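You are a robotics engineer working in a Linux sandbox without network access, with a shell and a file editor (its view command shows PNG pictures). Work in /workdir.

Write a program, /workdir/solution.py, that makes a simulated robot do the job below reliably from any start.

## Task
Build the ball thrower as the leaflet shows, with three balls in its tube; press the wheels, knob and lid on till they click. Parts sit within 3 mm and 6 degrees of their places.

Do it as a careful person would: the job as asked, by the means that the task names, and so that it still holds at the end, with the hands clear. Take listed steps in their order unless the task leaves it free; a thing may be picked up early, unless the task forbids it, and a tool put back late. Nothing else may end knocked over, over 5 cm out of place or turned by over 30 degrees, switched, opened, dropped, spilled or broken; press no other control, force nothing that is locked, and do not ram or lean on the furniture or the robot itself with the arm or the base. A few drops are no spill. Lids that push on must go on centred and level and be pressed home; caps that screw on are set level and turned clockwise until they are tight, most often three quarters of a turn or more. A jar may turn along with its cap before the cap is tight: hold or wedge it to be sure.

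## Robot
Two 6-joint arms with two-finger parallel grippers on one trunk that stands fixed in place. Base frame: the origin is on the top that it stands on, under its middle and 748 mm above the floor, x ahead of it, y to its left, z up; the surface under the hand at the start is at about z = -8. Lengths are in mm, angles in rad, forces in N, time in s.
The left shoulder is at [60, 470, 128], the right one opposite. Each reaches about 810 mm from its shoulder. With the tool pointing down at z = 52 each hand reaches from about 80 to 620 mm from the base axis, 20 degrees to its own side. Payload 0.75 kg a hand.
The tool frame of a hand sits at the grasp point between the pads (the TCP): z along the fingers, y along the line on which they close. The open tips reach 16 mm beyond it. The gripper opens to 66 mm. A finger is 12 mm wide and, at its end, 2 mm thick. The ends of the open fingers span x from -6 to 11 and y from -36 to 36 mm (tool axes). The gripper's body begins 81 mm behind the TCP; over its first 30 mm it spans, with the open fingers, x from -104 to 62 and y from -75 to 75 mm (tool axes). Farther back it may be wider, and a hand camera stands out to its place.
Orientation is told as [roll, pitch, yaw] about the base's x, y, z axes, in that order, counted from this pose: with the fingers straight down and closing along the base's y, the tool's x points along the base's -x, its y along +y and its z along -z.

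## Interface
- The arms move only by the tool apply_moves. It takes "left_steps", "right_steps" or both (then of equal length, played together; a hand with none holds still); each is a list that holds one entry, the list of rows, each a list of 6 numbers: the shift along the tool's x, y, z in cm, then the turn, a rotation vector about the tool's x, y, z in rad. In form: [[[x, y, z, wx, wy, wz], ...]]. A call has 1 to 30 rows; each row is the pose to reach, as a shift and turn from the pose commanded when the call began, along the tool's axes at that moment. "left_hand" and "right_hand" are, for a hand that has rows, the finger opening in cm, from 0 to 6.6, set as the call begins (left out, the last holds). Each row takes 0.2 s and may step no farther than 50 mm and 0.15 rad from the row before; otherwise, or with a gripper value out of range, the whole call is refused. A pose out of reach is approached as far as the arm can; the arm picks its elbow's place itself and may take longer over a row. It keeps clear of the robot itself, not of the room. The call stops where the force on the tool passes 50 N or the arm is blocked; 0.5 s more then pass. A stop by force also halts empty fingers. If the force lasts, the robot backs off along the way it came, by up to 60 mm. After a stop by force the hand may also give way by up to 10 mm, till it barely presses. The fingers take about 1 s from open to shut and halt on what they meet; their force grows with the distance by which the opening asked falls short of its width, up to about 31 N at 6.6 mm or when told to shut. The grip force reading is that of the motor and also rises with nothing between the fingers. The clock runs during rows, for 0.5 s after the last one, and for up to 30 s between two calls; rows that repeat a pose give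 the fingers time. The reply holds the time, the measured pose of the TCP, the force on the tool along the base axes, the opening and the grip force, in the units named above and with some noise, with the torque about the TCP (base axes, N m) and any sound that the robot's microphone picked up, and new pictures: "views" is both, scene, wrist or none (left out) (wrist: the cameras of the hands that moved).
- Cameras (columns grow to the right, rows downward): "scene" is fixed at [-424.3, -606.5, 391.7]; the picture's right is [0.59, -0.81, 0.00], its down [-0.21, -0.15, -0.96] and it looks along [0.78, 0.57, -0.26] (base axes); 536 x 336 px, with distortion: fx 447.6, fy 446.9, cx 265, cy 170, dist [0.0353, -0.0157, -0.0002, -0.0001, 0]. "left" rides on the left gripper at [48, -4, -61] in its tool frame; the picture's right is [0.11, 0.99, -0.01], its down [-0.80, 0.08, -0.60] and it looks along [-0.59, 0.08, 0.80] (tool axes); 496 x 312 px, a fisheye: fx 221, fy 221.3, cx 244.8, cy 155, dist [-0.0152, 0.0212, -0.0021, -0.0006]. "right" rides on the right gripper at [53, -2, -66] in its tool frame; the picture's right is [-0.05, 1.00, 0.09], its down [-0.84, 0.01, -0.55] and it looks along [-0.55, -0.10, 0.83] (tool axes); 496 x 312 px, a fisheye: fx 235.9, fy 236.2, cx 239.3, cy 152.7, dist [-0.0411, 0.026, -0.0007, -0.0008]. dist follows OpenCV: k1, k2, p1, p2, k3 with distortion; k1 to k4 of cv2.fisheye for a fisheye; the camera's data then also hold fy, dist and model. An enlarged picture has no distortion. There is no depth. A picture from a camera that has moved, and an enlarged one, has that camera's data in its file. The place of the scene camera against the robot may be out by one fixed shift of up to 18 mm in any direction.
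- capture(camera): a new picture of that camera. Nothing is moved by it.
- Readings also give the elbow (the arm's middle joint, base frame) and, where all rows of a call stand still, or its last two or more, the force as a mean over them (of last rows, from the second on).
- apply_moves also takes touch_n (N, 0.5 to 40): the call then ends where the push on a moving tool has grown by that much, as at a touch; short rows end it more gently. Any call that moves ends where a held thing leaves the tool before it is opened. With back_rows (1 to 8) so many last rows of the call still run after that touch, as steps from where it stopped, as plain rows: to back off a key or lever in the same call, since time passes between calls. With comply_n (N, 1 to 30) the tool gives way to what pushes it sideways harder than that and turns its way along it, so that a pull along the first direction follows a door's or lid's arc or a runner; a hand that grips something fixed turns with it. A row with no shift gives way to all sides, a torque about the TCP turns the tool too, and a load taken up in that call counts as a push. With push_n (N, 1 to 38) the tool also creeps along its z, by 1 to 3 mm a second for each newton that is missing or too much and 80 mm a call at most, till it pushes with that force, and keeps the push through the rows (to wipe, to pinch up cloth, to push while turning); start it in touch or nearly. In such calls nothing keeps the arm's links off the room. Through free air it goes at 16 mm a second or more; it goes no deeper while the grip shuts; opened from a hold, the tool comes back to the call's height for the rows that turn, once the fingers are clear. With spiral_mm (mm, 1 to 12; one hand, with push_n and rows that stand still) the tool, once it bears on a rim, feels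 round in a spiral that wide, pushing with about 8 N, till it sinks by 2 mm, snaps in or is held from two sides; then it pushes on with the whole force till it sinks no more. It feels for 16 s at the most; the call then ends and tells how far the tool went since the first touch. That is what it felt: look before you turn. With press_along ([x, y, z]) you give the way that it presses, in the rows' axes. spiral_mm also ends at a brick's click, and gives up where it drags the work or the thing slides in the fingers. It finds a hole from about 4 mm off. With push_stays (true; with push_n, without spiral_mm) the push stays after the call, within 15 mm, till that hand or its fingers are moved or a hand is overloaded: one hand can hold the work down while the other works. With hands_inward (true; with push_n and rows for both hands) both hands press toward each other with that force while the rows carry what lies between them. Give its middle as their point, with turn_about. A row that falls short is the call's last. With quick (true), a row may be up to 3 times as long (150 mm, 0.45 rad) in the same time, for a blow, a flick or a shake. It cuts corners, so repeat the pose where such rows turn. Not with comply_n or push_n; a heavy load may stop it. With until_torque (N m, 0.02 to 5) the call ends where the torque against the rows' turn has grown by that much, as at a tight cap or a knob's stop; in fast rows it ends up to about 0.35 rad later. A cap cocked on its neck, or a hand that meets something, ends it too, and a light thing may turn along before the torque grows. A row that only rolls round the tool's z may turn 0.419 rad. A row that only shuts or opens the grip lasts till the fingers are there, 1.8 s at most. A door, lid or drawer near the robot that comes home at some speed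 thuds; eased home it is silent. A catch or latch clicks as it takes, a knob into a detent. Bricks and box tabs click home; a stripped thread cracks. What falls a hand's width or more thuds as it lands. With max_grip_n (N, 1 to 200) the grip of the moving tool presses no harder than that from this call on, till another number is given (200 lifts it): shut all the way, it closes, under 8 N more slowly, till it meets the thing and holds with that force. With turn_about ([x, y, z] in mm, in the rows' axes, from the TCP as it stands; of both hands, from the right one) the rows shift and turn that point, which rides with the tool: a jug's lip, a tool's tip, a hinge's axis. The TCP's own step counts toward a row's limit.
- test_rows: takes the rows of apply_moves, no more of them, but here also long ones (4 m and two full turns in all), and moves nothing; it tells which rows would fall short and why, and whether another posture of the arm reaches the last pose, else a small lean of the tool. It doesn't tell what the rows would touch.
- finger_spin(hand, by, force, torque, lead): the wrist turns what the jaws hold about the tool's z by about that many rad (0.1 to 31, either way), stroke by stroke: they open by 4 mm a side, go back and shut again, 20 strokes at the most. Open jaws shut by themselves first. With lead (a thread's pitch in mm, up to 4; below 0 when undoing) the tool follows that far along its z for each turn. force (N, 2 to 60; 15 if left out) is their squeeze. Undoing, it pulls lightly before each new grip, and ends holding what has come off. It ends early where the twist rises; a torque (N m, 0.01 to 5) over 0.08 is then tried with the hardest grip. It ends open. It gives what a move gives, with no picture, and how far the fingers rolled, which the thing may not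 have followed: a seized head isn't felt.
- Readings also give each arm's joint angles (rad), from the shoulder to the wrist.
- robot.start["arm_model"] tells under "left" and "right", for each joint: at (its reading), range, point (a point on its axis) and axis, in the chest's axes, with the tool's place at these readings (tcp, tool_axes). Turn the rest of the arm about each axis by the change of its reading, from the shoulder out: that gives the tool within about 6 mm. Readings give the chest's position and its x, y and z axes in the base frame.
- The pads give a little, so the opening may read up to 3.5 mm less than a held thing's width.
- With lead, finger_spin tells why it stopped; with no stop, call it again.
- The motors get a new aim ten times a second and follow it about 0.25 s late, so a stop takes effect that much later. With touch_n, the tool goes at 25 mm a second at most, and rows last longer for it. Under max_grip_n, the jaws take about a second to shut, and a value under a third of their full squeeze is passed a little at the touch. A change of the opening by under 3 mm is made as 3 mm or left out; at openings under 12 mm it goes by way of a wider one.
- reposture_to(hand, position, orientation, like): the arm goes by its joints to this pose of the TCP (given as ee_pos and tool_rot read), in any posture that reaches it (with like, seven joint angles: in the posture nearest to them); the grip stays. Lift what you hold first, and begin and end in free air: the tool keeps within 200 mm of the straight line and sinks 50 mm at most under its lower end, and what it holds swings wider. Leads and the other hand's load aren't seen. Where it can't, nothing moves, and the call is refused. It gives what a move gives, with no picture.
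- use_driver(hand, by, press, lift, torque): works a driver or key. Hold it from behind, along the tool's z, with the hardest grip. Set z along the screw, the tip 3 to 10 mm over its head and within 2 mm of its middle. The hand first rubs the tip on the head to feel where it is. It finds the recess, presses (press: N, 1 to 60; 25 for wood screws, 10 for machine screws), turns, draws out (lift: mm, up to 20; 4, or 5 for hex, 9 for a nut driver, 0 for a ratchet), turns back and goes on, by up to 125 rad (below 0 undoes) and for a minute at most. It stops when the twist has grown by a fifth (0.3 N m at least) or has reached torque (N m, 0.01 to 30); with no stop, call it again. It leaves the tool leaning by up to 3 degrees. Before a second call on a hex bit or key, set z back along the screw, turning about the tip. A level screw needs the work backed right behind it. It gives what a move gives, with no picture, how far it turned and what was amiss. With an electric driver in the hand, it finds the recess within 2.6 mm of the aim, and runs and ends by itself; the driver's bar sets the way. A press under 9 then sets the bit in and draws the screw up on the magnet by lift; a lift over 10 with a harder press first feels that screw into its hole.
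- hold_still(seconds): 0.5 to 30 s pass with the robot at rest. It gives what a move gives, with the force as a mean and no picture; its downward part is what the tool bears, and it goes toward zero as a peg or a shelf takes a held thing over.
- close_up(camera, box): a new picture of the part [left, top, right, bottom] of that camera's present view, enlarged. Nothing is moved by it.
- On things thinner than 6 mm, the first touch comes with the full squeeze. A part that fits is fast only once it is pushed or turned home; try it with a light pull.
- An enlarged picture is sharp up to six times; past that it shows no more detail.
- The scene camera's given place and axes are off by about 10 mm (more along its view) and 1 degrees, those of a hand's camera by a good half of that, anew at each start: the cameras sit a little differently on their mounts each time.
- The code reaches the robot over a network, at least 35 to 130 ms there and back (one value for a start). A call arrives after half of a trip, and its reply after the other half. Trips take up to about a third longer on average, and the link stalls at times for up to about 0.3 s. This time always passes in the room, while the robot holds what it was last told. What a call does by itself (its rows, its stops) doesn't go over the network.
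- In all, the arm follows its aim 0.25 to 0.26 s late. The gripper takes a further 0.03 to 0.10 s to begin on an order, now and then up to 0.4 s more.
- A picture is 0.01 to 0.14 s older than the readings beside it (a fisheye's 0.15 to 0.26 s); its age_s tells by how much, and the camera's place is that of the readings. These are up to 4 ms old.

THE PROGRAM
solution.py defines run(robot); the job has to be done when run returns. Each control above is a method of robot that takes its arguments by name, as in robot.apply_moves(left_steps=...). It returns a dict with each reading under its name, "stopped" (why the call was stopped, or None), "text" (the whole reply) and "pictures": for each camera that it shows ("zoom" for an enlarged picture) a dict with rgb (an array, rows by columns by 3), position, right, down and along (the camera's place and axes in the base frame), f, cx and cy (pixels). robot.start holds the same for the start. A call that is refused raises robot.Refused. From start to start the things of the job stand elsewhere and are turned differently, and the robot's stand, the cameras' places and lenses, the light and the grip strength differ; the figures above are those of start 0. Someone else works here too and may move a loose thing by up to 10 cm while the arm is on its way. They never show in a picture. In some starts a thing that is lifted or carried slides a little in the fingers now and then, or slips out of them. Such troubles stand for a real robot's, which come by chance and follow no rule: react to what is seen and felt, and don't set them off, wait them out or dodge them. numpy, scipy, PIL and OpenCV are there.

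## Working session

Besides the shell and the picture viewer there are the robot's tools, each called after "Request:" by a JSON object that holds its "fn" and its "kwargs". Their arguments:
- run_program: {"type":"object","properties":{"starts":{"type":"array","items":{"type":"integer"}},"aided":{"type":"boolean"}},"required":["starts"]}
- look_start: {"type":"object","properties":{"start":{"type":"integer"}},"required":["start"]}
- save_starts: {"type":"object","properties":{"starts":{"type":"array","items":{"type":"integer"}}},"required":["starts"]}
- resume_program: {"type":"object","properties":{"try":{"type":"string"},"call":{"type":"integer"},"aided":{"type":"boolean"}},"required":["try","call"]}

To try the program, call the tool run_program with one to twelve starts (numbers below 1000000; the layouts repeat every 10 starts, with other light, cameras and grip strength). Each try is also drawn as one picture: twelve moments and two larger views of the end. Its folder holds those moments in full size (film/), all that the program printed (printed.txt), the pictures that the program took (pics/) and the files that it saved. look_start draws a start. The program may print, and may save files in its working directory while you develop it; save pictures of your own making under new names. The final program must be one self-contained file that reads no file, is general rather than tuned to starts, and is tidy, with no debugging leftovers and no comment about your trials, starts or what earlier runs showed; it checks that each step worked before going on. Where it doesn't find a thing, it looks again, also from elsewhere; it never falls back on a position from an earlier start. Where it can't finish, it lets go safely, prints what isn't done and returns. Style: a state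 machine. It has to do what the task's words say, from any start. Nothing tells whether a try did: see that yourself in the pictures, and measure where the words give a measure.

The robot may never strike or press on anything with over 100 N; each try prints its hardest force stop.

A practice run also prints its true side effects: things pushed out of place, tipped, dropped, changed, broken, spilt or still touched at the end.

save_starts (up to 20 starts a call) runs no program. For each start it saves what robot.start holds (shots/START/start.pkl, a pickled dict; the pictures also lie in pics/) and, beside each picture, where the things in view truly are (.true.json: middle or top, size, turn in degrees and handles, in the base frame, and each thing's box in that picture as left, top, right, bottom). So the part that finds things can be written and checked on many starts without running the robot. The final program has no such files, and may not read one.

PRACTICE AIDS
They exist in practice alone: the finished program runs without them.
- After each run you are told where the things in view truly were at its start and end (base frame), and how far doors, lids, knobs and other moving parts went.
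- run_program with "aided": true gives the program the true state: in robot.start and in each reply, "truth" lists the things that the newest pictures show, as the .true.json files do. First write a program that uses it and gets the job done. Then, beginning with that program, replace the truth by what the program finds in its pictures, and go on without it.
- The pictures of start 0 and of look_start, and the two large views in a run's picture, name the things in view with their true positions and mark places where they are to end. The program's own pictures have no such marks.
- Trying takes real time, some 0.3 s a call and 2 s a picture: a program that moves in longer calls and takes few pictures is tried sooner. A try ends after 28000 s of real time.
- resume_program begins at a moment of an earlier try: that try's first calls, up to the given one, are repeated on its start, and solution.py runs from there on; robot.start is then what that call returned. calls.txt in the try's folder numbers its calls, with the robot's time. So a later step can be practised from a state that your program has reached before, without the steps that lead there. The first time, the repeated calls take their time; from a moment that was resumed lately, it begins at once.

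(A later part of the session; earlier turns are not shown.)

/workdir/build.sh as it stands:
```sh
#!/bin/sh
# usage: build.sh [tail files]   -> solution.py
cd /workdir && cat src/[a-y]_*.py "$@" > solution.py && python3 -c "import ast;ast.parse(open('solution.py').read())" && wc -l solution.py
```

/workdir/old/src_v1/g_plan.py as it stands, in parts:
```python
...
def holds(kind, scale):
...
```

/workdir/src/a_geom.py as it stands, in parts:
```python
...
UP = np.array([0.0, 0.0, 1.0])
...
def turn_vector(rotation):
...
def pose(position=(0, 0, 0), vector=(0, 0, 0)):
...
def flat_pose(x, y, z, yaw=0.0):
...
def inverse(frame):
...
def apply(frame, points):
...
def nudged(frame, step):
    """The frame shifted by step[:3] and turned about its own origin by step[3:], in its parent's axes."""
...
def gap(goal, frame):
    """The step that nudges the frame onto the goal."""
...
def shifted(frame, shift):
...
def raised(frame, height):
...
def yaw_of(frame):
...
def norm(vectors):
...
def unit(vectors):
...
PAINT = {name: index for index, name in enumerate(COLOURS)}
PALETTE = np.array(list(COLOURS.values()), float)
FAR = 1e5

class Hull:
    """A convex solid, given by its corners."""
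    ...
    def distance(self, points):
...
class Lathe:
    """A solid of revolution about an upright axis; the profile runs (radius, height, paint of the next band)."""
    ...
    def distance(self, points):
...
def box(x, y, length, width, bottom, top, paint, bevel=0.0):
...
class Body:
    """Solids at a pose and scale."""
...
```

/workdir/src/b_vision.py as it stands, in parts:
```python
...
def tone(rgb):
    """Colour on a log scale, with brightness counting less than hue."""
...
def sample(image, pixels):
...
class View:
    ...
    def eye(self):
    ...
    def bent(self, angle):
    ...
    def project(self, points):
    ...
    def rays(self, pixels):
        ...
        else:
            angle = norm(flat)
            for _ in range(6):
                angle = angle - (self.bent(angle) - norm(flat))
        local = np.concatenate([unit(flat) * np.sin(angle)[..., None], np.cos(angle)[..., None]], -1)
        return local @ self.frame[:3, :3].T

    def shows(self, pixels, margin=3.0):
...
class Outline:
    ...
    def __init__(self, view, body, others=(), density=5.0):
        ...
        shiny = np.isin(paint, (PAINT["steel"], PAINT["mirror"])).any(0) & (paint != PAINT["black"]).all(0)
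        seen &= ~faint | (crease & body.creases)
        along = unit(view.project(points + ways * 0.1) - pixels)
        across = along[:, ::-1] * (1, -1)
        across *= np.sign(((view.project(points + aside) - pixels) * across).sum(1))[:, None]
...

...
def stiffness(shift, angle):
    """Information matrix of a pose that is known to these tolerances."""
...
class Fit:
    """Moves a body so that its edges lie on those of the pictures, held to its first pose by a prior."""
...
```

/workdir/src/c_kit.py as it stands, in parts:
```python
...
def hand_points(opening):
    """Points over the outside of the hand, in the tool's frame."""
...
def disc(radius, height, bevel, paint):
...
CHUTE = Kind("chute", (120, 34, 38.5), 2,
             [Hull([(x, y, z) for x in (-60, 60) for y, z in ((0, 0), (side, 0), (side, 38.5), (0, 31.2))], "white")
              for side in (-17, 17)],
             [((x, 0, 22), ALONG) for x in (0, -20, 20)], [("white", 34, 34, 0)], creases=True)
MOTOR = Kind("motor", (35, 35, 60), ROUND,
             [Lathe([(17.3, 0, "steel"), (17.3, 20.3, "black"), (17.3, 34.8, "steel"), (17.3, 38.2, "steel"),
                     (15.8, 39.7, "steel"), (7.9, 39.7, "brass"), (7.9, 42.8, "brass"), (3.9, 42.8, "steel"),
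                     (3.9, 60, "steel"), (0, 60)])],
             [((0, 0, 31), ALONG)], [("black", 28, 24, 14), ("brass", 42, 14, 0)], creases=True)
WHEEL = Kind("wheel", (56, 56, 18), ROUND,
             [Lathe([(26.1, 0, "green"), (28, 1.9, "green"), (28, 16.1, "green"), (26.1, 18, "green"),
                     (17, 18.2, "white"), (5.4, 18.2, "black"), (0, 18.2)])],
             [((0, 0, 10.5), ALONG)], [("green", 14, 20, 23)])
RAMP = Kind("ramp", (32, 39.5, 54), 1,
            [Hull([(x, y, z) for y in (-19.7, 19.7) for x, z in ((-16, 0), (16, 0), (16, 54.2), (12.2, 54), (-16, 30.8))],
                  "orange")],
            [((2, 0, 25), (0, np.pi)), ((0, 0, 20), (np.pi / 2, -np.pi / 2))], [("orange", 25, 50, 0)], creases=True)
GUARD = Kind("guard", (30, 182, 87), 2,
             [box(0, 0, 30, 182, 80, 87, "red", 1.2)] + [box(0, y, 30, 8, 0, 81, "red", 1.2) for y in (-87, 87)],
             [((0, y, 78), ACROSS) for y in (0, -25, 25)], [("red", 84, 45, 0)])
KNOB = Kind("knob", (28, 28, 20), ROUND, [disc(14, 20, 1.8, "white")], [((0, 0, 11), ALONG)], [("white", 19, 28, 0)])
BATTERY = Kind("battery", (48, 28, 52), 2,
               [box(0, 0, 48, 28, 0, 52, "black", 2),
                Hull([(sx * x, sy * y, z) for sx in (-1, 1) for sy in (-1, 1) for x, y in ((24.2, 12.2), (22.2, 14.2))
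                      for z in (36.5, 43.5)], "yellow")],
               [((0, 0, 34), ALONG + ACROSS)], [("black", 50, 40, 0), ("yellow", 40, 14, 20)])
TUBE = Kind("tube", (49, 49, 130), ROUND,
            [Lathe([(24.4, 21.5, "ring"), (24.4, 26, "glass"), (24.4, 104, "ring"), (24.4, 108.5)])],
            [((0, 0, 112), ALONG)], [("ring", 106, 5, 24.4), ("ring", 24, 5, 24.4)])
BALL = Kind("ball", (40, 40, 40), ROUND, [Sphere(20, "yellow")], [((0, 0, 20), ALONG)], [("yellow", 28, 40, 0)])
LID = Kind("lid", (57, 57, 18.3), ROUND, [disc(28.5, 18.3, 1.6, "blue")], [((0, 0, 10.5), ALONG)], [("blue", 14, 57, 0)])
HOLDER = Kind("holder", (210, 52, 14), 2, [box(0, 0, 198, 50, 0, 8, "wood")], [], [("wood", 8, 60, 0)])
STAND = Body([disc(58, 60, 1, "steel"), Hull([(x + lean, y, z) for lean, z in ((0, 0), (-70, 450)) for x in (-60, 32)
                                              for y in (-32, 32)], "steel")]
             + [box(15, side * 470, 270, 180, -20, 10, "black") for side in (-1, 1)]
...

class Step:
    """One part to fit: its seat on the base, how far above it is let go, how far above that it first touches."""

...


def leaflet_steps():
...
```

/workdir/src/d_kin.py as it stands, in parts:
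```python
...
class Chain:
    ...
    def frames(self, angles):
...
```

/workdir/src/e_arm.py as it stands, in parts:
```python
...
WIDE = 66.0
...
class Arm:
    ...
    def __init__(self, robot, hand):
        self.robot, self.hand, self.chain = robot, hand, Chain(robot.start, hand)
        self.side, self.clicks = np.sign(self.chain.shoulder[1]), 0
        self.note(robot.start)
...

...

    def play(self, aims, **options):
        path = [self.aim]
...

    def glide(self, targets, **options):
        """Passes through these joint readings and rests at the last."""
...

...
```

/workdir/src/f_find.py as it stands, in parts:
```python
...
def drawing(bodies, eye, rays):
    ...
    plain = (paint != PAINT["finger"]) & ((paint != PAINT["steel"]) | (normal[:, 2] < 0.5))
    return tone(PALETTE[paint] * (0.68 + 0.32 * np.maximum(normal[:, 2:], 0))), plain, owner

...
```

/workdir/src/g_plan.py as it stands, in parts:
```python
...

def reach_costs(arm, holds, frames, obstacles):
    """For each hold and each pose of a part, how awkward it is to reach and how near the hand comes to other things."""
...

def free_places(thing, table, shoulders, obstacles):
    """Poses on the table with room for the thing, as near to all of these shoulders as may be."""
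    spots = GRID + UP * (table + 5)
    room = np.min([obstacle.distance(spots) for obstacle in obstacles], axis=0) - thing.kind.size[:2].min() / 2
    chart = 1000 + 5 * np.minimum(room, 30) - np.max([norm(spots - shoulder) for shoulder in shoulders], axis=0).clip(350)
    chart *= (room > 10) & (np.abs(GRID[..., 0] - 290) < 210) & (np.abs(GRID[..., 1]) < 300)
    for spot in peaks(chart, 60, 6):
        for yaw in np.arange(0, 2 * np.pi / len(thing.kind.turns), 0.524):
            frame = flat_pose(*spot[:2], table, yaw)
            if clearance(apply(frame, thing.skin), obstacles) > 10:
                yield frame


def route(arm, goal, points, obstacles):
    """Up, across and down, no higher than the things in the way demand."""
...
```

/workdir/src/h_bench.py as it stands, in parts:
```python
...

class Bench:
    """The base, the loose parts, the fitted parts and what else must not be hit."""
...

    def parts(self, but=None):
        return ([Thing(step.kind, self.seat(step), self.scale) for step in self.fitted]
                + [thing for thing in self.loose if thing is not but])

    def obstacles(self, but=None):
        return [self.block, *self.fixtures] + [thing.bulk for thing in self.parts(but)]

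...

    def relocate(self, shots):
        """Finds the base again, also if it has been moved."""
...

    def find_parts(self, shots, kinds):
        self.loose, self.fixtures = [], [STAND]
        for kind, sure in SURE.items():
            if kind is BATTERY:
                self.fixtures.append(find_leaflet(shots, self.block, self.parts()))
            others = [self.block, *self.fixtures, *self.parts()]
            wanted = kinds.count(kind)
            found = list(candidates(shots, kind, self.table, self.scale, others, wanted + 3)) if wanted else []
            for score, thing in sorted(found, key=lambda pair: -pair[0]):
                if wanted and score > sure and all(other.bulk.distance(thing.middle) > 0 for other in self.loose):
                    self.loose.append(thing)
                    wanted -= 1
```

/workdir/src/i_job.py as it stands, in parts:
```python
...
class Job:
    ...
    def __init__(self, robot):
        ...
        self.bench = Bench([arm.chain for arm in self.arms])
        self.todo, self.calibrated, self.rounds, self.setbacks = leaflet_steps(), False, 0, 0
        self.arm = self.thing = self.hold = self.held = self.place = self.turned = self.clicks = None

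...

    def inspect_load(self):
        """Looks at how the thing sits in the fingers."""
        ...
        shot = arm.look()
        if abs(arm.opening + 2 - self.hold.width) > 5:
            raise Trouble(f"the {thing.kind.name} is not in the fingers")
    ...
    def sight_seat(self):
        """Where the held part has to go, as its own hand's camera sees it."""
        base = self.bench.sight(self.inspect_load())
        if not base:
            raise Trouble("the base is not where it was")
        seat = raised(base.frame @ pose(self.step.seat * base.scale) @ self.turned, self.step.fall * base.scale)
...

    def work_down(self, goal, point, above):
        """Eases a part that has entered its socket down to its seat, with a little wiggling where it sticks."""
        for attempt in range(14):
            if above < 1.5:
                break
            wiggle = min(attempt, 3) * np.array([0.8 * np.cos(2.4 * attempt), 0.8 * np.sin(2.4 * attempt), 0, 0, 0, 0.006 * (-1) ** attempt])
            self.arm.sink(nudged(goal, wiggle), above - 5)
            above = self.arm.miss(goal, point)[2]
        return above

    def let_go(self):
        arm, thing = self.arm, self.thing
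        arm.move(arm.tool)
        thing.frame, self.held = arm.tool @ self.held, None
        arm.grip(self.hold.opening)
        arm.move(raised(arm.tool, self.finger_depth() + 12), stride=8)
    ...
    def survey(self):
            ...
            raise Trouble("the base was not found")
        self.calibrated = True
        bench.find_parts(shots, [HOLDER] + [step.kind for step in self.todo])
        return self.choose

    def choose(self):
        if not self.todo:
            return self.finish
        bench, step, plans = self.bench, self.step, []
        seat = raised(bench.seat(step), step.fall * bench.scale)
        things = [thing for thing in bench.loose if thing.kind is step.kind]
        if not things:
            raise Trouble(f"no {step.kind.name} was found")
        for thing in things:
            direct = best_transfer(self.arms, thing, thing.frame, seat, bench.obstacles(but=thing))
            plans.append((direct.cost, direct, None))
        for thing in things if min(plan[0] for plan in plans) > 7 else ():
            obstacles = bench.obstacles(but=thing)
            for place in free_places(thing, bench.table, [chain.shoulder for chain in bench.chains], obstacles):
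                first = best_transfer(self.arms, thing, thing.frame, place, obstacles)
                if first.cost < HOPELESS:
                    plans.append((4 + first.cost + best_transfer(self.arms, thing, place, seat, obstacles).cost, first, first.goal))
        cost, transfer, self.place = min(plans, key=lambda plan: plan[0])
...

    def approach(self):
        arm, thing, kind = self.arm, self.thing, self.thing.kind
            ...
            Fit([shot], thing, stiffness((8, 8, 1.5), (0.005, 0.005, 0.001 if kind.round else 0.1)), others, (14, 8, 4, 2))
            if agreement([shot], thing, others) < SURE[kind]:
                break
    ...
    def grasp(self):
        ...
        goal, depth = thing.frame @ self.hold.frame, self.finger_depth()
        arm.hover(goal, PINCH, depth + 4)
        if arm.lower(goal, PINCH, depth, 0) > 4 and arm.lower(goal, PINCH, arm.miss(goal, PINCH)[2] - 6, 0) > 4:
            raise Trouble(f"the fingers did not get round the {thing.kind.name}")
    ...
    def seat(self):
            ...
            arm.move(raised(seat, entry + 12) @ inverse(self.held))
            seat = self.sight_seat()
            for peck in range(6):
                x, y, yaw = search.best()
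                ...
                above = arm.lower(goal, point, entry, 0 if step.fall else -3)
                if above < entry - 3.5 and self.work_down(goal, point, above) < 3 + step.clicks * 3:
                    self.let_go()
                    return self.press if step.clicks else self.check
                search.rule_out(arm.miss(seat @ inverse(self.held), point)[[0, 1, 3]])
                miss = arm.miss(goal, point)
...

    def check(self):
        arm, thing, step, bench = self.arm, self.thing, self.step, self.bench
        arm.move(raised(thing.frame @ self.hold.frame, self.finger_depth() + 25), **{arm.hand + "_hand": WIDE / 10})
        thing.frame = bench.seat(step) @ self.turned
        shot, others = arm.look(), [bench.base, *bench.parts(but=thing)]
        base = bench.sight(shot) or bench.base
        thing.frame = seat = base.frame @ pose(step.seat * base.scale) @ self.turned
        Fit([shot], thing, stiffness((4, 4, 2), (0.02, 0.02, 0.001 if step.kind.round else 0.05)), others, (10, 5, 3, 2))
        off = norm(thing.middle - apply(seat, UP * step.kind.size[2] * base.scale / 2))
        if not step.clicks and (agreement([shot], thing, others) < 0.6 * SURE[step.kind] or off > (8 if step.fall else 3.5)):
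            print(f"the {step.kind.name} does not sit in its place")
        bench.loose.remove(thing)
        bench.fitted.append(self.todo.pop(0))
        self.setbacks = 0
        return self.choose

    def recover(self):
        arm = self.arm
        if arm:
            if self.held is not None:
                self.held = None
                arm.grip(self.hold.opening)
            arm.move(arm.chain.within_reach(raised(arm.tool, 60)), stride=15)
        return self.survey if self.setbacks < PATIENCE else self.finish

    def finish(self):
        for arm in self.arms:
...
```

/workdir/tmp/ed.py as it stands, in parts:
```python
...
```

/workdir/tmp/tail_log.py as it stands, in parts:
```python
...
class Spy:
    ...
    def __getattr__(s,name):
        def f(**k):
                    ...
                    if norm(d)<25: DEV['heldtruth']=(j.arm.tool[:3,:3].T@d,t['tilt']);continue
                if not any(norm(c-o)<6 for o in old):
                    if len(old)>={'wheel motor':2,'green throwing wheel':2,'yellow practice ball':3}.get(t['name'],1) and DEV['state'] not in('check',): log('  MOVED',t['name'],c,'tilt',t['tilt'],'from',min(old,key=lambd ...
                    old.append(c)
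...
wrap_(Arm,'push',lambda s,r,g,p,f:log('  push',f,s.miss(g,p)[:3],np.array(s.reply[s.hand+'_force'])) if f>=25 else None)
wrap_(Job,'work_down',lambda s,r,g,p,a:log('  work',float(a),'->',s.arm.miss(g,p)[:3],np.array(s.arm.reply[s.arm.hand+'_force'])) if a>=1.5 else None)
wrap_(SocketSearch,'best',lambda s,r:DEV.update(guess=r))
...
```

View /workdir/tmp/m.png

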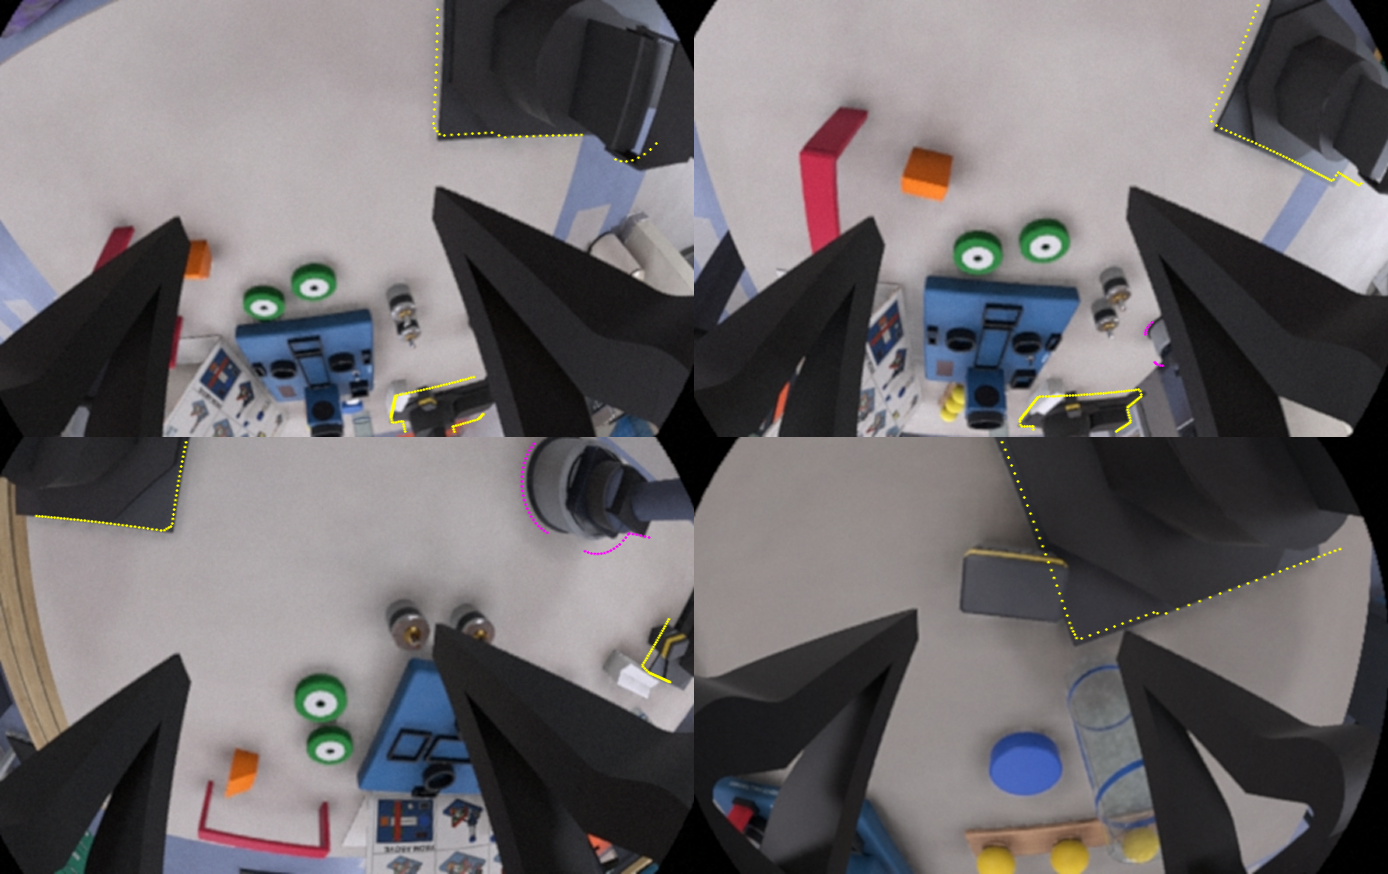

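```bash
cd /workdir/tmp && python3 - <<'E'
from ed import *
between('c','STAND = ','class Step','''STAND = Body([disc(54, 55, 1, "steel"),
              Hull([(x + lean, y, z) for lean, z in ((0, 0), (-70, 450)) for x in (-60, 28) for y in (-28, 28)], "steel")]
             + [solid for y in (-470, 470)
                for solid in (box(10, y, 304, 204, -20, 2, "black"), box(15, y, 235, 146, 0, 68, "black"),
                              Lathe([(52, 0, "black"), (52, 150, "black"), (0, 150)], 60, y))], np.eye(4))


''')
sub('b','''            angle = norm(flat)
            for _ in range(6):
                angle = angle - (self.bent(angle) - norm(flat))
''','''            angles = np.linspace(0, 1.5, 151)
            angle = np.interp(norm(flat), self.bent(angles), angles)
''')
sub('b','''        seen &= ~faint | (crease & body.creases)
''','''        seen &= ~faint | (crease & body.creases)
        seen &= (paint != PAINT["ring"]).all(0) | np.isin(paint, PALE).any(0)
''')
sub('a','''FAR = 1e5''','''PALE = [PAINT[name] for name in ("table", "white", "yellow", "wood", "mirror")]
FAR = 1e5''')
sub('f','''    return tone(PALETTE[paint] * (0.68 + 0.32 * np.maximum(normal[:, 2:], 0))), plain, owner''',
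'''    upward = np.maximum(normal[:, 2:], 0)
    return tone(PALETTE[paint] * (0.68 + 0.32 * upward) + 12 * upward * (paint == PAINT["black"])[:, None]), plain, owner''')
sub('e','''        self.side, self.clicks = np.sign(self.chain.shoulder[1]), 0''','''        self.side, self.clicks, self.shunned = np.sign(self.chain.shoulder[1]), 0, []''')
between('e','''    def play(self''','    def glide','''    def rows(self, aims):
        steps = [inverse(self.chain.tool(self.aim)) @ self.chain.tool(aim) for aim in aims]
        return {self.hand + "_steps": [[np.r_[step[:3, 3] / 10, turn_vector(step[:3, :3])].tolist() for step in steps]]}

    def play(self, aims, **options):
        path = [self.aim]
        for aim in aims:
            step = gap(self.chain.tool(aim), self.chain.tool(path[-1]))
            path += list(np.linspace(path[-1], aim, int(max(norm(step[:3]) / 42, norm(step[3:]) / 0.12)) + 2)[1:])
        for first in range(1, len(path), 20):
            batch = path[first:first + 20]
            self.note(self.robot.apply_moves(**self.rows(batch), **options))
            self.aim = batch[-1]
            if self.reply["stopped"] or "out of reach" in self.reply["text"] or np.abs(self.aim - self.read).max() > 0.2:
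                self.restart()
                raise Trouble(f"the {self.hand} arm stopped: {self.reply['stopped'] or 'out of reach'}")

    def clears_body(self, tool, opening):
        """Whether the robot lets the hand come to this pose, and a little beyond, without meeting itself."""
        if STAND.distance(apply(tool, hand_points(opening))).min() > 45:
            return True
        if abs(self.opening - opening) > 3:
            self.grip(opening)
        tool = shifted(tool, 3 * unit((self.chain.shoulder - tool[:3, 3]) * (1, 1, 0)))
        aims = [self.chain.readings(raised(tool, height)) + self.bias for height in (110, -5)]
        text = self.robot.test_rows(**self.rows(aims))["text"]
        return "body" not in text and "no clear posture" not in text

''')
between('g','def reach_costs','def free_places','''@functools.lru_cache(None)
def holds_for(kind, scale):
    return [Hold(kind, scale, point, yaw, lean) for point, yaws in kind.grips for yaw in yaws for lean in LEANS]


def reach_costs(arm, holds, frames, obstacles):
    """For each hold and each pose of a part, how awkward it is to reach and how near the hand comes to other things."""
    tools = frames[None] @ np.array([hold.frame for hold in holds])[:, None]
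    leeway = np.minimum(arm.chain.leeway(tools), arm.chain.leeway(pose(UP * 40) @ tools))
    costs = np.where(leeway > 0.1, 5 * np.maximum(0.45 - leeway, 0) + 6 * (1 + tools[..., 2, 2]), np.inf)
    for tool in arm.shunned:
        costs += 8 * np.exp(-(((tools - tool) * (2, 2, 2, 0.03)) ** 2).sum((-1, -2)))
    fit = np.isfinite(costs)
    if fit.any():
        hands = np.array([hand_points(hold.opening) for hold in holds])[fit.nonzero()[0]]
        room = clearance(carried(tools[fit], hands), obstacles)
        costs[fit] += np.interp(room, (-30, -2, 1, 4, 10, 25), (500, HOPELESS, 12, 3, 0.5, 0))
        costs[fit] += 0.05 * np.abs(arm.chain.angles(tools[fit])[:, 5])
    return costs


class Access:
    """The cost, for each arm, hold and like-looking turn, of having a thing in hand at one pose."""

    def __init__(self, arms, thing, frame, obstacles):
        self.arms, self.thing, self.frames = arms, thing, frame @ thing.kind.turns
        self.holds, self.confirmed = holds_for(thing.kind, thing.scale), set()
        self.costs = np.array([reach_costs(arm, self.holds, self.frames, obstacles) for arm in arms])

    def frame(self, choice):
        return self.frames[self.costs[choice].argmin()]

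    def confirm(self, choice):
        """Asks the robot about the best pose for this arm and hold, and strikes it out if it is barred."""
        index, hold = (*choice, self.costs[choice].argmin()), self.holds[choice[1]]
        if index in self.confirmed or self.arms[choice[0]].clears_body(self.frame(choice) @ hold.frame, hold.opening):
            self.confirmed.add(index)
        else:
            self.costs[index] = np.inf
        return index in self.confirmed


class Leg:
    """One arm taking a thing from one pose to another."""

    def __init__(self, start, goal):
        self.start, self.goal, self.choice = start, goal, None

    def cost(self):
        costs = self.start.costs.min(2) + self.goal.costs.min(2) + [hold.cost for hold in self.start.holds]
        self.choice = np.unravel_index(costs.argmin(), costs.shape)
        return costs.min()

    def confirm(self):
        return self.start.confirm(self.choice) and self.goal.confirm(self.choice)


def cheapest(plans):
    """The best of these lists of legs, and its cost."""
    while True:
        cost, legs = min(((sum(leg.cost() + 4 for leg in legs) - 4, legs) for legs in plans), key=lambda pair: pair[0])
        if cost > HOPELESS or all(leg.confirm() for leg in legs):
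            return cost, legs


''')
between('g','def free_places','def route','''def free_places(thing, table, shoulders, obstacles):
    """Poses on the table with room for the thing, as near to all of these shoulders as may be."""
    spots = GRID + UP * (table + 5)
    room = np.min([obstacle.distance(spots) for obstacle in obstacles], axis=0) - thing.kind.size[:2].min() / 2
    chart = 1000 + 5 * np.minimum(room, 40) - np.max([norm(spots - shoulder) for shoulder in shoulders], axis=0).clip(350)
    chart *= (room > 10) & (np.abs(GRID[..., 0] - 290) < 210) & (np.abs(GRID[..., 1]) < 300)
    for spot in peaks(chart, 60, 6):
        for yaw in np.arange(0, 2 * np.pi / len(thing.kind.turns), 0.524):
            frame = flat_pose(*spot[:2], table, yaw)
            if clearance(apply(frame, thing.skin), obstacles) > 10:
                yield frame


''')
between('h','SURE = ','class Bench','''SURE = {WHEEL: 0.5, BALL: 0.45, HOLDER: 0.35, GUARD: 0.5, RAMP: 0.5, LID: 0.5,
        BATTERY: 0.33, CHUTE: 0.55, MOTOR: 0.45, TUBE: 0.22, KNOB: 0.55}


''')
between('h','    def find_parts',None,'''    def find_parts(self, shots, kinds):
        """Searches the whole table for these parts, and the places where they were last seen."""
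        known, self.loose, self.fixtures = self.loose, [], [STAND]
        for kind, sure in SURE.items():
            if kind is BATTERY:
                self.fixtures.append(find_leaflet(shots, self.block, self.parts()))
            others, wanted = [self.block, *self.fixtures, *self.parts()], kinds.count(kind)
            found = list(candidates(shots, kind, self.table, self.scale, others, wanted + 3)) if wanted else []
            found += [match(best_views(shots, apply(thing.frame, thing.skin), others, 4), kind, [thing.frame], self.scale, others, 12)
                      for thing in known if thing.kind is kind]
            for score, thing in sorted(found, key=lambda pair: -pair[0]):
                if wanted and score > sure and (kind is HOLDER or all(other.bulk.distance(thing.middle) > 5 for other in self.loose)):
                    self.loose.append(thing)
                    wanted -= 1

    def plan(self, arms, step):
        """The legs that bring a part to its seat: at once, by way of the table, or after a neighbour has been set aside."""
        things, seat = [thing for thing in self.loose if thing.kind is step.kind], raised(self.seat(step), step.fall * self.scale)

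        def direct(thing, *gone):
            return Leg(*(Access(arms, thing, frame, self.obstacles(thing, *gone)) for frame in (thing.frame, seat)))

        def stops(thing, shoulders, *barred):
            for place in free_places(thing, self.table, shoulders, [*self.obstacles(thing), *barred]):
                yield Access(arms, thing, place, self.obstacles(thing))

        plans = [[direct(thing)] for thing in things]
        if cheapest(plans)[0] > 7:
            plans += [[Leg(leg.start, stop), Leg(stop, leg.goal)] for leg, in plans
                      for stop in stops(leg.start.thing, [chain.shoulder for chain in self.chains])]
        for thing, other in itertools.product(things, self.loose):
            movable = other.kind not in (HOLDER, BALL, thing.kind) and norm(other.middle - thing.middle) < 180
            if movable and cheapest(plans)[0] > 10:
                then, start = direct(thing, other), Access(arms, other, other.frame, self.obstacles(other))
                shoulder = min((chain.shoulder for chain in self.chains), key=lambda point: norm(point - other.middle))
                aside = cheapest([[Leg(start, stop)] for stop in stops(other, [shoulder], Body([disc(130, 200, 1, "table")], thing.frame))])[1]
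                plans += [aside + [then]] + [aside + [Leg(then.start, legs[0].goal), legs[1]] for legs in plans
                                             if len(legs) == 2 and legs[0].start.thing is thing]
        return cheapest(plans)


''')
sub('h','''    def parts(self, but=None):''','''    def parts(self, *but):''')
sub('h','''if thing is not but])''','''if thing not in but])''')
sub('h','''    def obstacles(self, but=None):
        return [self.block, *self.fixtures] + [thing.bulk for thing in self.parts(but)]''','''    def obstacles(self, *but):
        return [self.block, *self.fixtures] + [thing.bulk for thing in self.parts(*but)]

    def backdrop(self, *but):
        return [self.base, STAND, *self.parts(*but)]''')
s=open('/workdir/src/i_job.py').read()
s=s.replace('but=','').replace('[self.bench.base, *self.bench.parts(thing)]','self.bench.backdrop(thing)').replace('[self.bench.block, *self.bench.parts(thing)]','self.bench.backdrop(thing)').replace('[bench.base, *bench.parts(thing)]','bench.backdrop(thing)')
open('/workdir/src/i_job.py','w').write(s)
between('i','    def choose','    def approach','''    def choose(self):
        if not self.todo:
            return self.finish
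        if self.stale:
            return self.survey
        kind = self.step.kind
        if all(thing.kind is not kind for thing in self.bench.loose):
            raise Trouble(f"no {kind.name} was found")
        cost, (leg, *later) = self.bench.plan(self.arms, self.step)
        if cost > HOPELESS:
            raise Trouble(f"there is no way to bring the {kind.name} to its place")
        self.arm, self.hold, self.thing = self.arms[leg.choice[0]], leg.start.holds[leg.choice[1]], leg.start.thing
        self.thing.frame, goal = leg.start.frame(leg.choice), leg.goal.frame(leg.choice)
        self.place, self.turned = goal if later else None, flat_pose(0, 0, 0, yaw_of(goal) - yaw_of(self.bench.base.frame))
        return self.approach

''')
sub('i','''        self.calibrated = True
''','''        self.calibrated, self.stale = True, False
''')
sub('i','''        self.todo, self.calibrated, self.rounds, self.setbacks = leaflet_steps(), False, 0, 0
        self.arm = self.thing = self.hold = self.held = self.place''','''        self.todo, self.calibrated, self.stale, self.rounds, self.setbacks = leaflet_steps(), False, True, 0, 0
        self.arm = self.thing = self.hold = self.held = self.origin = self.place''')
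sub('i','''        arm.hover(goal, PINCH, depth + 4)
''','''        self.origin = thing.frame
        arm.shunned.append(goal)
        arm.hover(goal, PINCH, depth + 4)
''')
sub('i','''        self.inspect_load()
        return self.seat if''','''        self.inspect_load()
        arm.shunned.pop()
        return self.seat if''')
sub('i','''                if above < entry - 3.5 and self.work_down(goal, point, above) < 3 + step.clicks * 3:
                    self.let_go()
                    return self.press if step.clicks else self.check
''','''                if above < entry - 3.5 and self.work_down(goal, point, above):
                    self.let_go()
                    return self.press if step.clicks else self.check
''')
between('i','    def work_down','    def let_go','''    def work_down(self, goal, point, above):
        """Eases a part that has entered its socket down, with a little wiggling; tells whether it has reached its seat."""
        arm, play = self.arm, 3.5 if self.step.clicks else 2.0
        if above > play:
            above = self.sight_seat()[2, 3] * -1 + self.thing.frame[2, 3]
            goal = raised(goal, arm.miss(goal, point)[2] - above)
        for attempt in range(12):
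            if above < play:
                break
            wiggle = np.array([0.8 * np.cos(2.4 * attempt), 0.8 * np.sin(2.4 * attempt), 0, 0, 0, 0.006 * (-1) ** attempt])
            arm.sink(nudged(goal, min(attempt, 3) * wiggle), above - 5)
            above = arm.miss(goal, point)[2]
        return above < play + 1.5

'''.replace("above = self.sight_seat()[2, 3] * -1 + self.thing.frame[2, 3]","seat = self.sight_seat()\n            above = self.thing.frame[2, 3] - seat[2, 3]"))
between('i','    def check','    def finish','''    def check(self):
        arm, thing, step, bench = self.arm, self.thing, self.step, self.bench
        arm.move(raised(thing.frame @ self.hold.frame, self.finger_depth() + 25), **{arm.hand + "_hand": WIDE / 10})
        thing.frame = bench.seat(step) @ self.turned
        if not (step.clicks or bench.sits(arm.look(), step, thing)):
            arm.move(raised(arm.tool, 25))
            if not bench.sits(arm.look(), step, thing):
                raise Trouble(f"the {step.kind.name} does not sit in its place")
        bench.loose.remove(thing)
        bench.fitted.append(self.todo.pop(0))
        self.setbacks = 0
        return self.choose

    def recover(self):
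        arm, self.stale = self.arm, True
        if arm and arm.tool[2, 3] < 300:
            arm.move(arm.chain.within_reach(raised(arm.tool, 50)), stride=15)
        if self.held is not None and self.holding():
            self.place = self.origin
            return self.set_down
        self.held = None
        return self.choose

''')
sub('i','''        if not self.todo:
            return self.finish''','''        if not self.todo or self.setbacks >= PATIENCE:
            return self.finish''')
sub('i','''        if abs(arm.opening + 2 - self.hold.width) > 5:''','''        if not self.holding():''')
sub('i','''    def inspect_load''','''    def holding(self):
        return abs(self.arm.opening + 2 - self.hold.width) < 5

    def inspect_load''')
sub('h','''    def relocate(''','''    def sits(self, shot, step, thing):
        """Whether the shot shows the thing down in its seat."""
        base, others = self.sight(shot) or self.base, self.backdrop(thing)
        thing.frame = seat = base.frame @ pose(step.seat * self.scale)
        Fit([shot], thing, stiffness((2, 2, 4) if step.fall else (0.3, 0.3, 4), 0.004), others, (10, 5, 3, 2))
        near = norm(gap(thing.frame, seat)[:3]) < (9 if step.fall else 4)
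        return near and agreement([shot], thing, others) > 0.6 * SURE[step.kind]

    def relocate(''')
sub('tmp/tail_log.py',"wrap_(Job,'work_down'","wrap_(Bench,'plan',lambda s,r,*a:log('plan %.1f'%r[0],len(r[1])) if r[0]>3 else None)\nwrap_(Job,'work_down'")
sub('tmp/tail_log.py',"""                if not any(norm(c-o)<6 for o in old):
                    if len(old)""","""                if j and j.thing and j.thing.kind.name in t['name'].split()[-1:]+['battery'*('battery' in t['name'])] and DEV['state'] in('grasp','seat','press','check','set_down'):
                    if DEV['state'] in('press','check') or j.held is None: old.append(c)
                    continue
                if not any(norm(c-o)<6 for o in old):
                    if len(old)""")
E
cat > t2.py <<'E'
import dev
from dev import *
for name in sys.argv[1:]:
    R=Run(name);shots,b,T=R.survey();t0=time.time();b.loose=[];L=[]
    def cand(*a):
        r=list(candidates(*a));tr=[any(kind_of(t['name']) is a[1] and norm(th.middle-t['centre'])<15 for t in T) for s,th in r]
        L.append('%s %s/%.2f'%(a[1].name,','.join('%.2f'%s for (s,_),k in zip(r,tr) if k),max([s for (s,_),k in zip(r,tr) if not k]+[0])));return r
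    dev.candidates=cand
    b.find_parts(shots,[HOLDER]+[s.kind for s in leaflet_steps()])
    print(name,len(b.loose),' '.join(L).replace('0.','.'),flush=True)
E
(python3 t2.py 013_start20 013_start21 > o1.txt & python3 t2.py 013_start23 013_start28 > o2.txt; wait; cat o1.txt o2.txt); cd ..; ./build.sh tmp/tail_log.py
```

```text
013_start20 14 wheel .81,.80/.08 ball .79,.59,.62/.59 holder .46,.49/.14 guard .84,.86/.05 ramp /.46 lid .83,.45,.44,.28/.00 battery .72/.44 chute .74,.74/.42 motor .61,.59/.46 tube .41/.08 knob .87/.16
013_start21 15 wheel .84,.82/.15 ball .69,.67,.66/.48 holder .63/.30 guard .76,.76/.38 ramp .81/.40 lid .84/.31 battery .71,.23/.32 chute .76,.76/.32 motor .77,.66/.33 tube .38/.11 knob .88/.21
013_start23 15 wheel .76,.77/.08 ball .77,.75,.76/.62 holder .66,.65/.29 guard .87,.87/.13 ramp .78/.22 lid .83/.23 battery .60,.54/.29 chute .81,.82/.46 motor .64,.60/.42 tube .26/.13 knob .88/.05
013_start28 15 wheel .80,.82/.26 ball .76,.73,.73/.48 holder .61,.60/.20 guard .81,.80/.39 ramp .80/.28 lid .83/.30 battery .68/.16 chute .81,.82/.34 motor .73,.72/.32 tube .40/.07 knob .85/.11
1649 solution.py
```

```bash
cd /workdir/tmp && cat > t7.py <<'E'
from dev import *
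R=Run('013_start20');shots,b,T=R.survey();ramp=[t for t in b.loose if t.kind is RAMP][0]
b.loose=[x for x in b.loose if x.kind in(WHEEL,BALL,GUARD,HOLDER)];oth=[b.block,STAND]+b.parts()
ch=hints(shots,RAMP.marks,b.table,b.scale,oth)
for sc,th in candidates(shots,RAMP,b.table,b.scale,oth,4): print('  %.2f'%sc,th.middle,np.degrees(yaw_of(th.frame)).round())
near=best_views(shots,apply(ramp.frame,ramp.skin),oth,4);print([(v.n,round(agreement([v],ramp,oth),2)) for v in near])
W=0
for v in shots:
    P=GRID+UP*20;px=v.project(P);aw=norm(P-v.eye);W=W+v.shows(px)*(sample(depth_image(v,oth),px)>aw)*(300/np.maximum(aw,200))**3
col=lambda c:cv2.resize(cv2.applyColorMap(np.clip(c*255,0,255).astype(np.uint8)[::-1,::-1],cv2.COLORMAP_TURBO),(600,339))
cv2.imwrite('m.png',np.vstack([np.hstack([col(ch/ch.max()),col(W/4)]),np.hstack([draw(v,[ramp],oth,crop=300) for v in near])]))
E
python3 t7.py
```

```text
  0.76 [185.77 430.45  21.85] 17.0
  0.30 [190.03 414.33  22.12] 12.0
  -0.05 [420.61 403.13  23.03] -11.0
  0.27 [ 378.73 -253.65   23.69] 102.0
[(10, np.float64(0.82)), (13, np.float64(0.8)), (16, np.float64(0.66)), (22, np.float64(0.79))]
```

View /workdir/tmp/m.png

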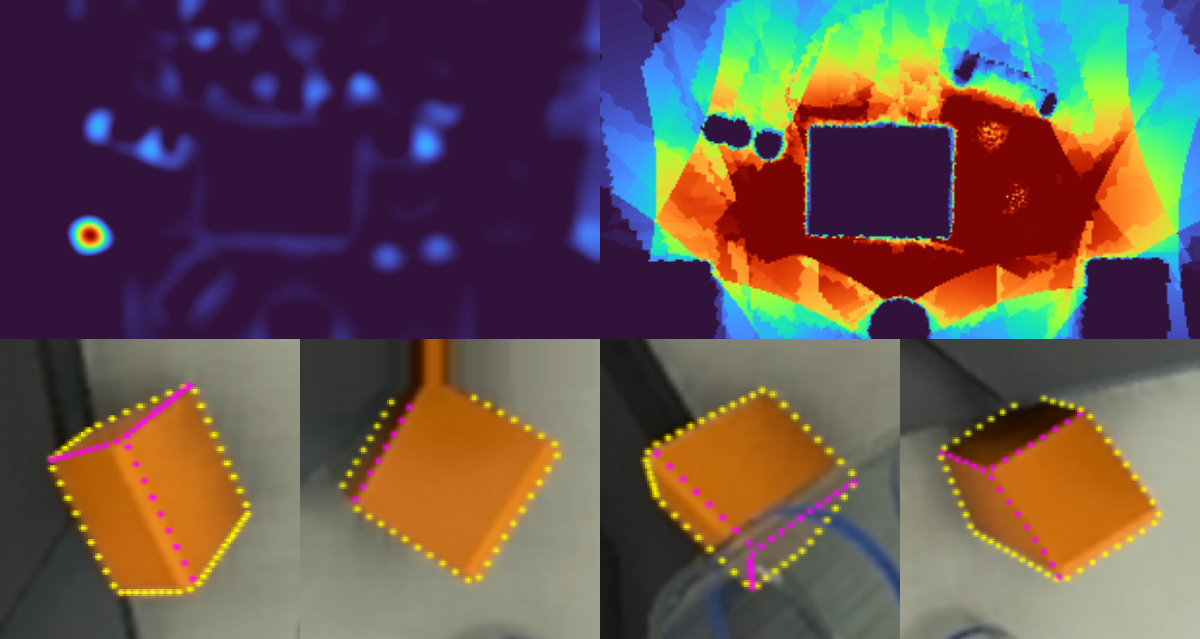

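```bash
cd /workdir/tmp && python3 - <<'E'
from ed import *
between('h','SURE = ','class Bench','''SURE = {WHEEL: 0.5, GUARD: 0.55, RAMP: 0.58, BALL: 0.45, HOLDER: 0.35, LID: 0.5,
        BATTERY: 0.4, CHUTE: 0.55, MOTOR: 0.48, TUBE: 0.18, KNOB: 0.55}


''')
sub('i','''< SURE[kind]:''','''< 0.7 * SURE[kind]:''')
E
cat > t8.py <<'E'
from dev import *
class A:
    def __init__(s,c,h): s.chain=c;s.shunned=[];s.hand=h
    def clears_body(s,tool,op): return STAND.distance(apply(tool,hand_points(op))).min()>12
for name,done in(('013_start20',5),('013_start21',8),('013_start23',8)):
    R=Run(name);d=[d for d in R.S if d['round']==3][1];b,_=R.bench(d);arms=[A(c,h) for h,c in R.chains.items()];t0=time.time()
    c,legs=b.plan(arms,leaflet_steps()[done]);print(name,c,time.time()-t0)
    for l in legs: h=l.start.holds[l.choice[1]];print('  ',l.start.thing.kind.name,arms[l.choice[0]].hand,l.cost(),l.goal.frame(l.choice)[:3,3],'lean',np.arccos(-h.frame[2,2]),h.width)
E
python3 t8.py; cd ..; ./build.sh tmp/tail_log.py
```

```text
013_start20 11.401444398662788 1.4787187576293945
   tube left 0.5267418962948612 [140.  172.   -6.7] lean 0.0 52.225098764836545
   ramp left 1.8448792840282362 [96.  60.  -6.7] lean 0.3599999999999998 42.099824514511084
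   ramp right 1.0298232183396911 [299.35 -67.95  25.27] lean 0.0 42.09982451451109
013_start21 1.185217646535616 0.013657093048095703
   battery left 1.185217646535616 [264.26 138.55  27.25] lean 0.12000000000000001 50.30405725312054
013_start23 5.7349939298497645 0.44705796241760254
   battery left 0.9668294614690052 [136.   104.    -5.32] lean 0.12000000000000001 25.8390931718217
   battery left 0.7681644683807588 [257.06 105.48  22.37] lean 0.0 44.29558829455151
1649 solution.py
```

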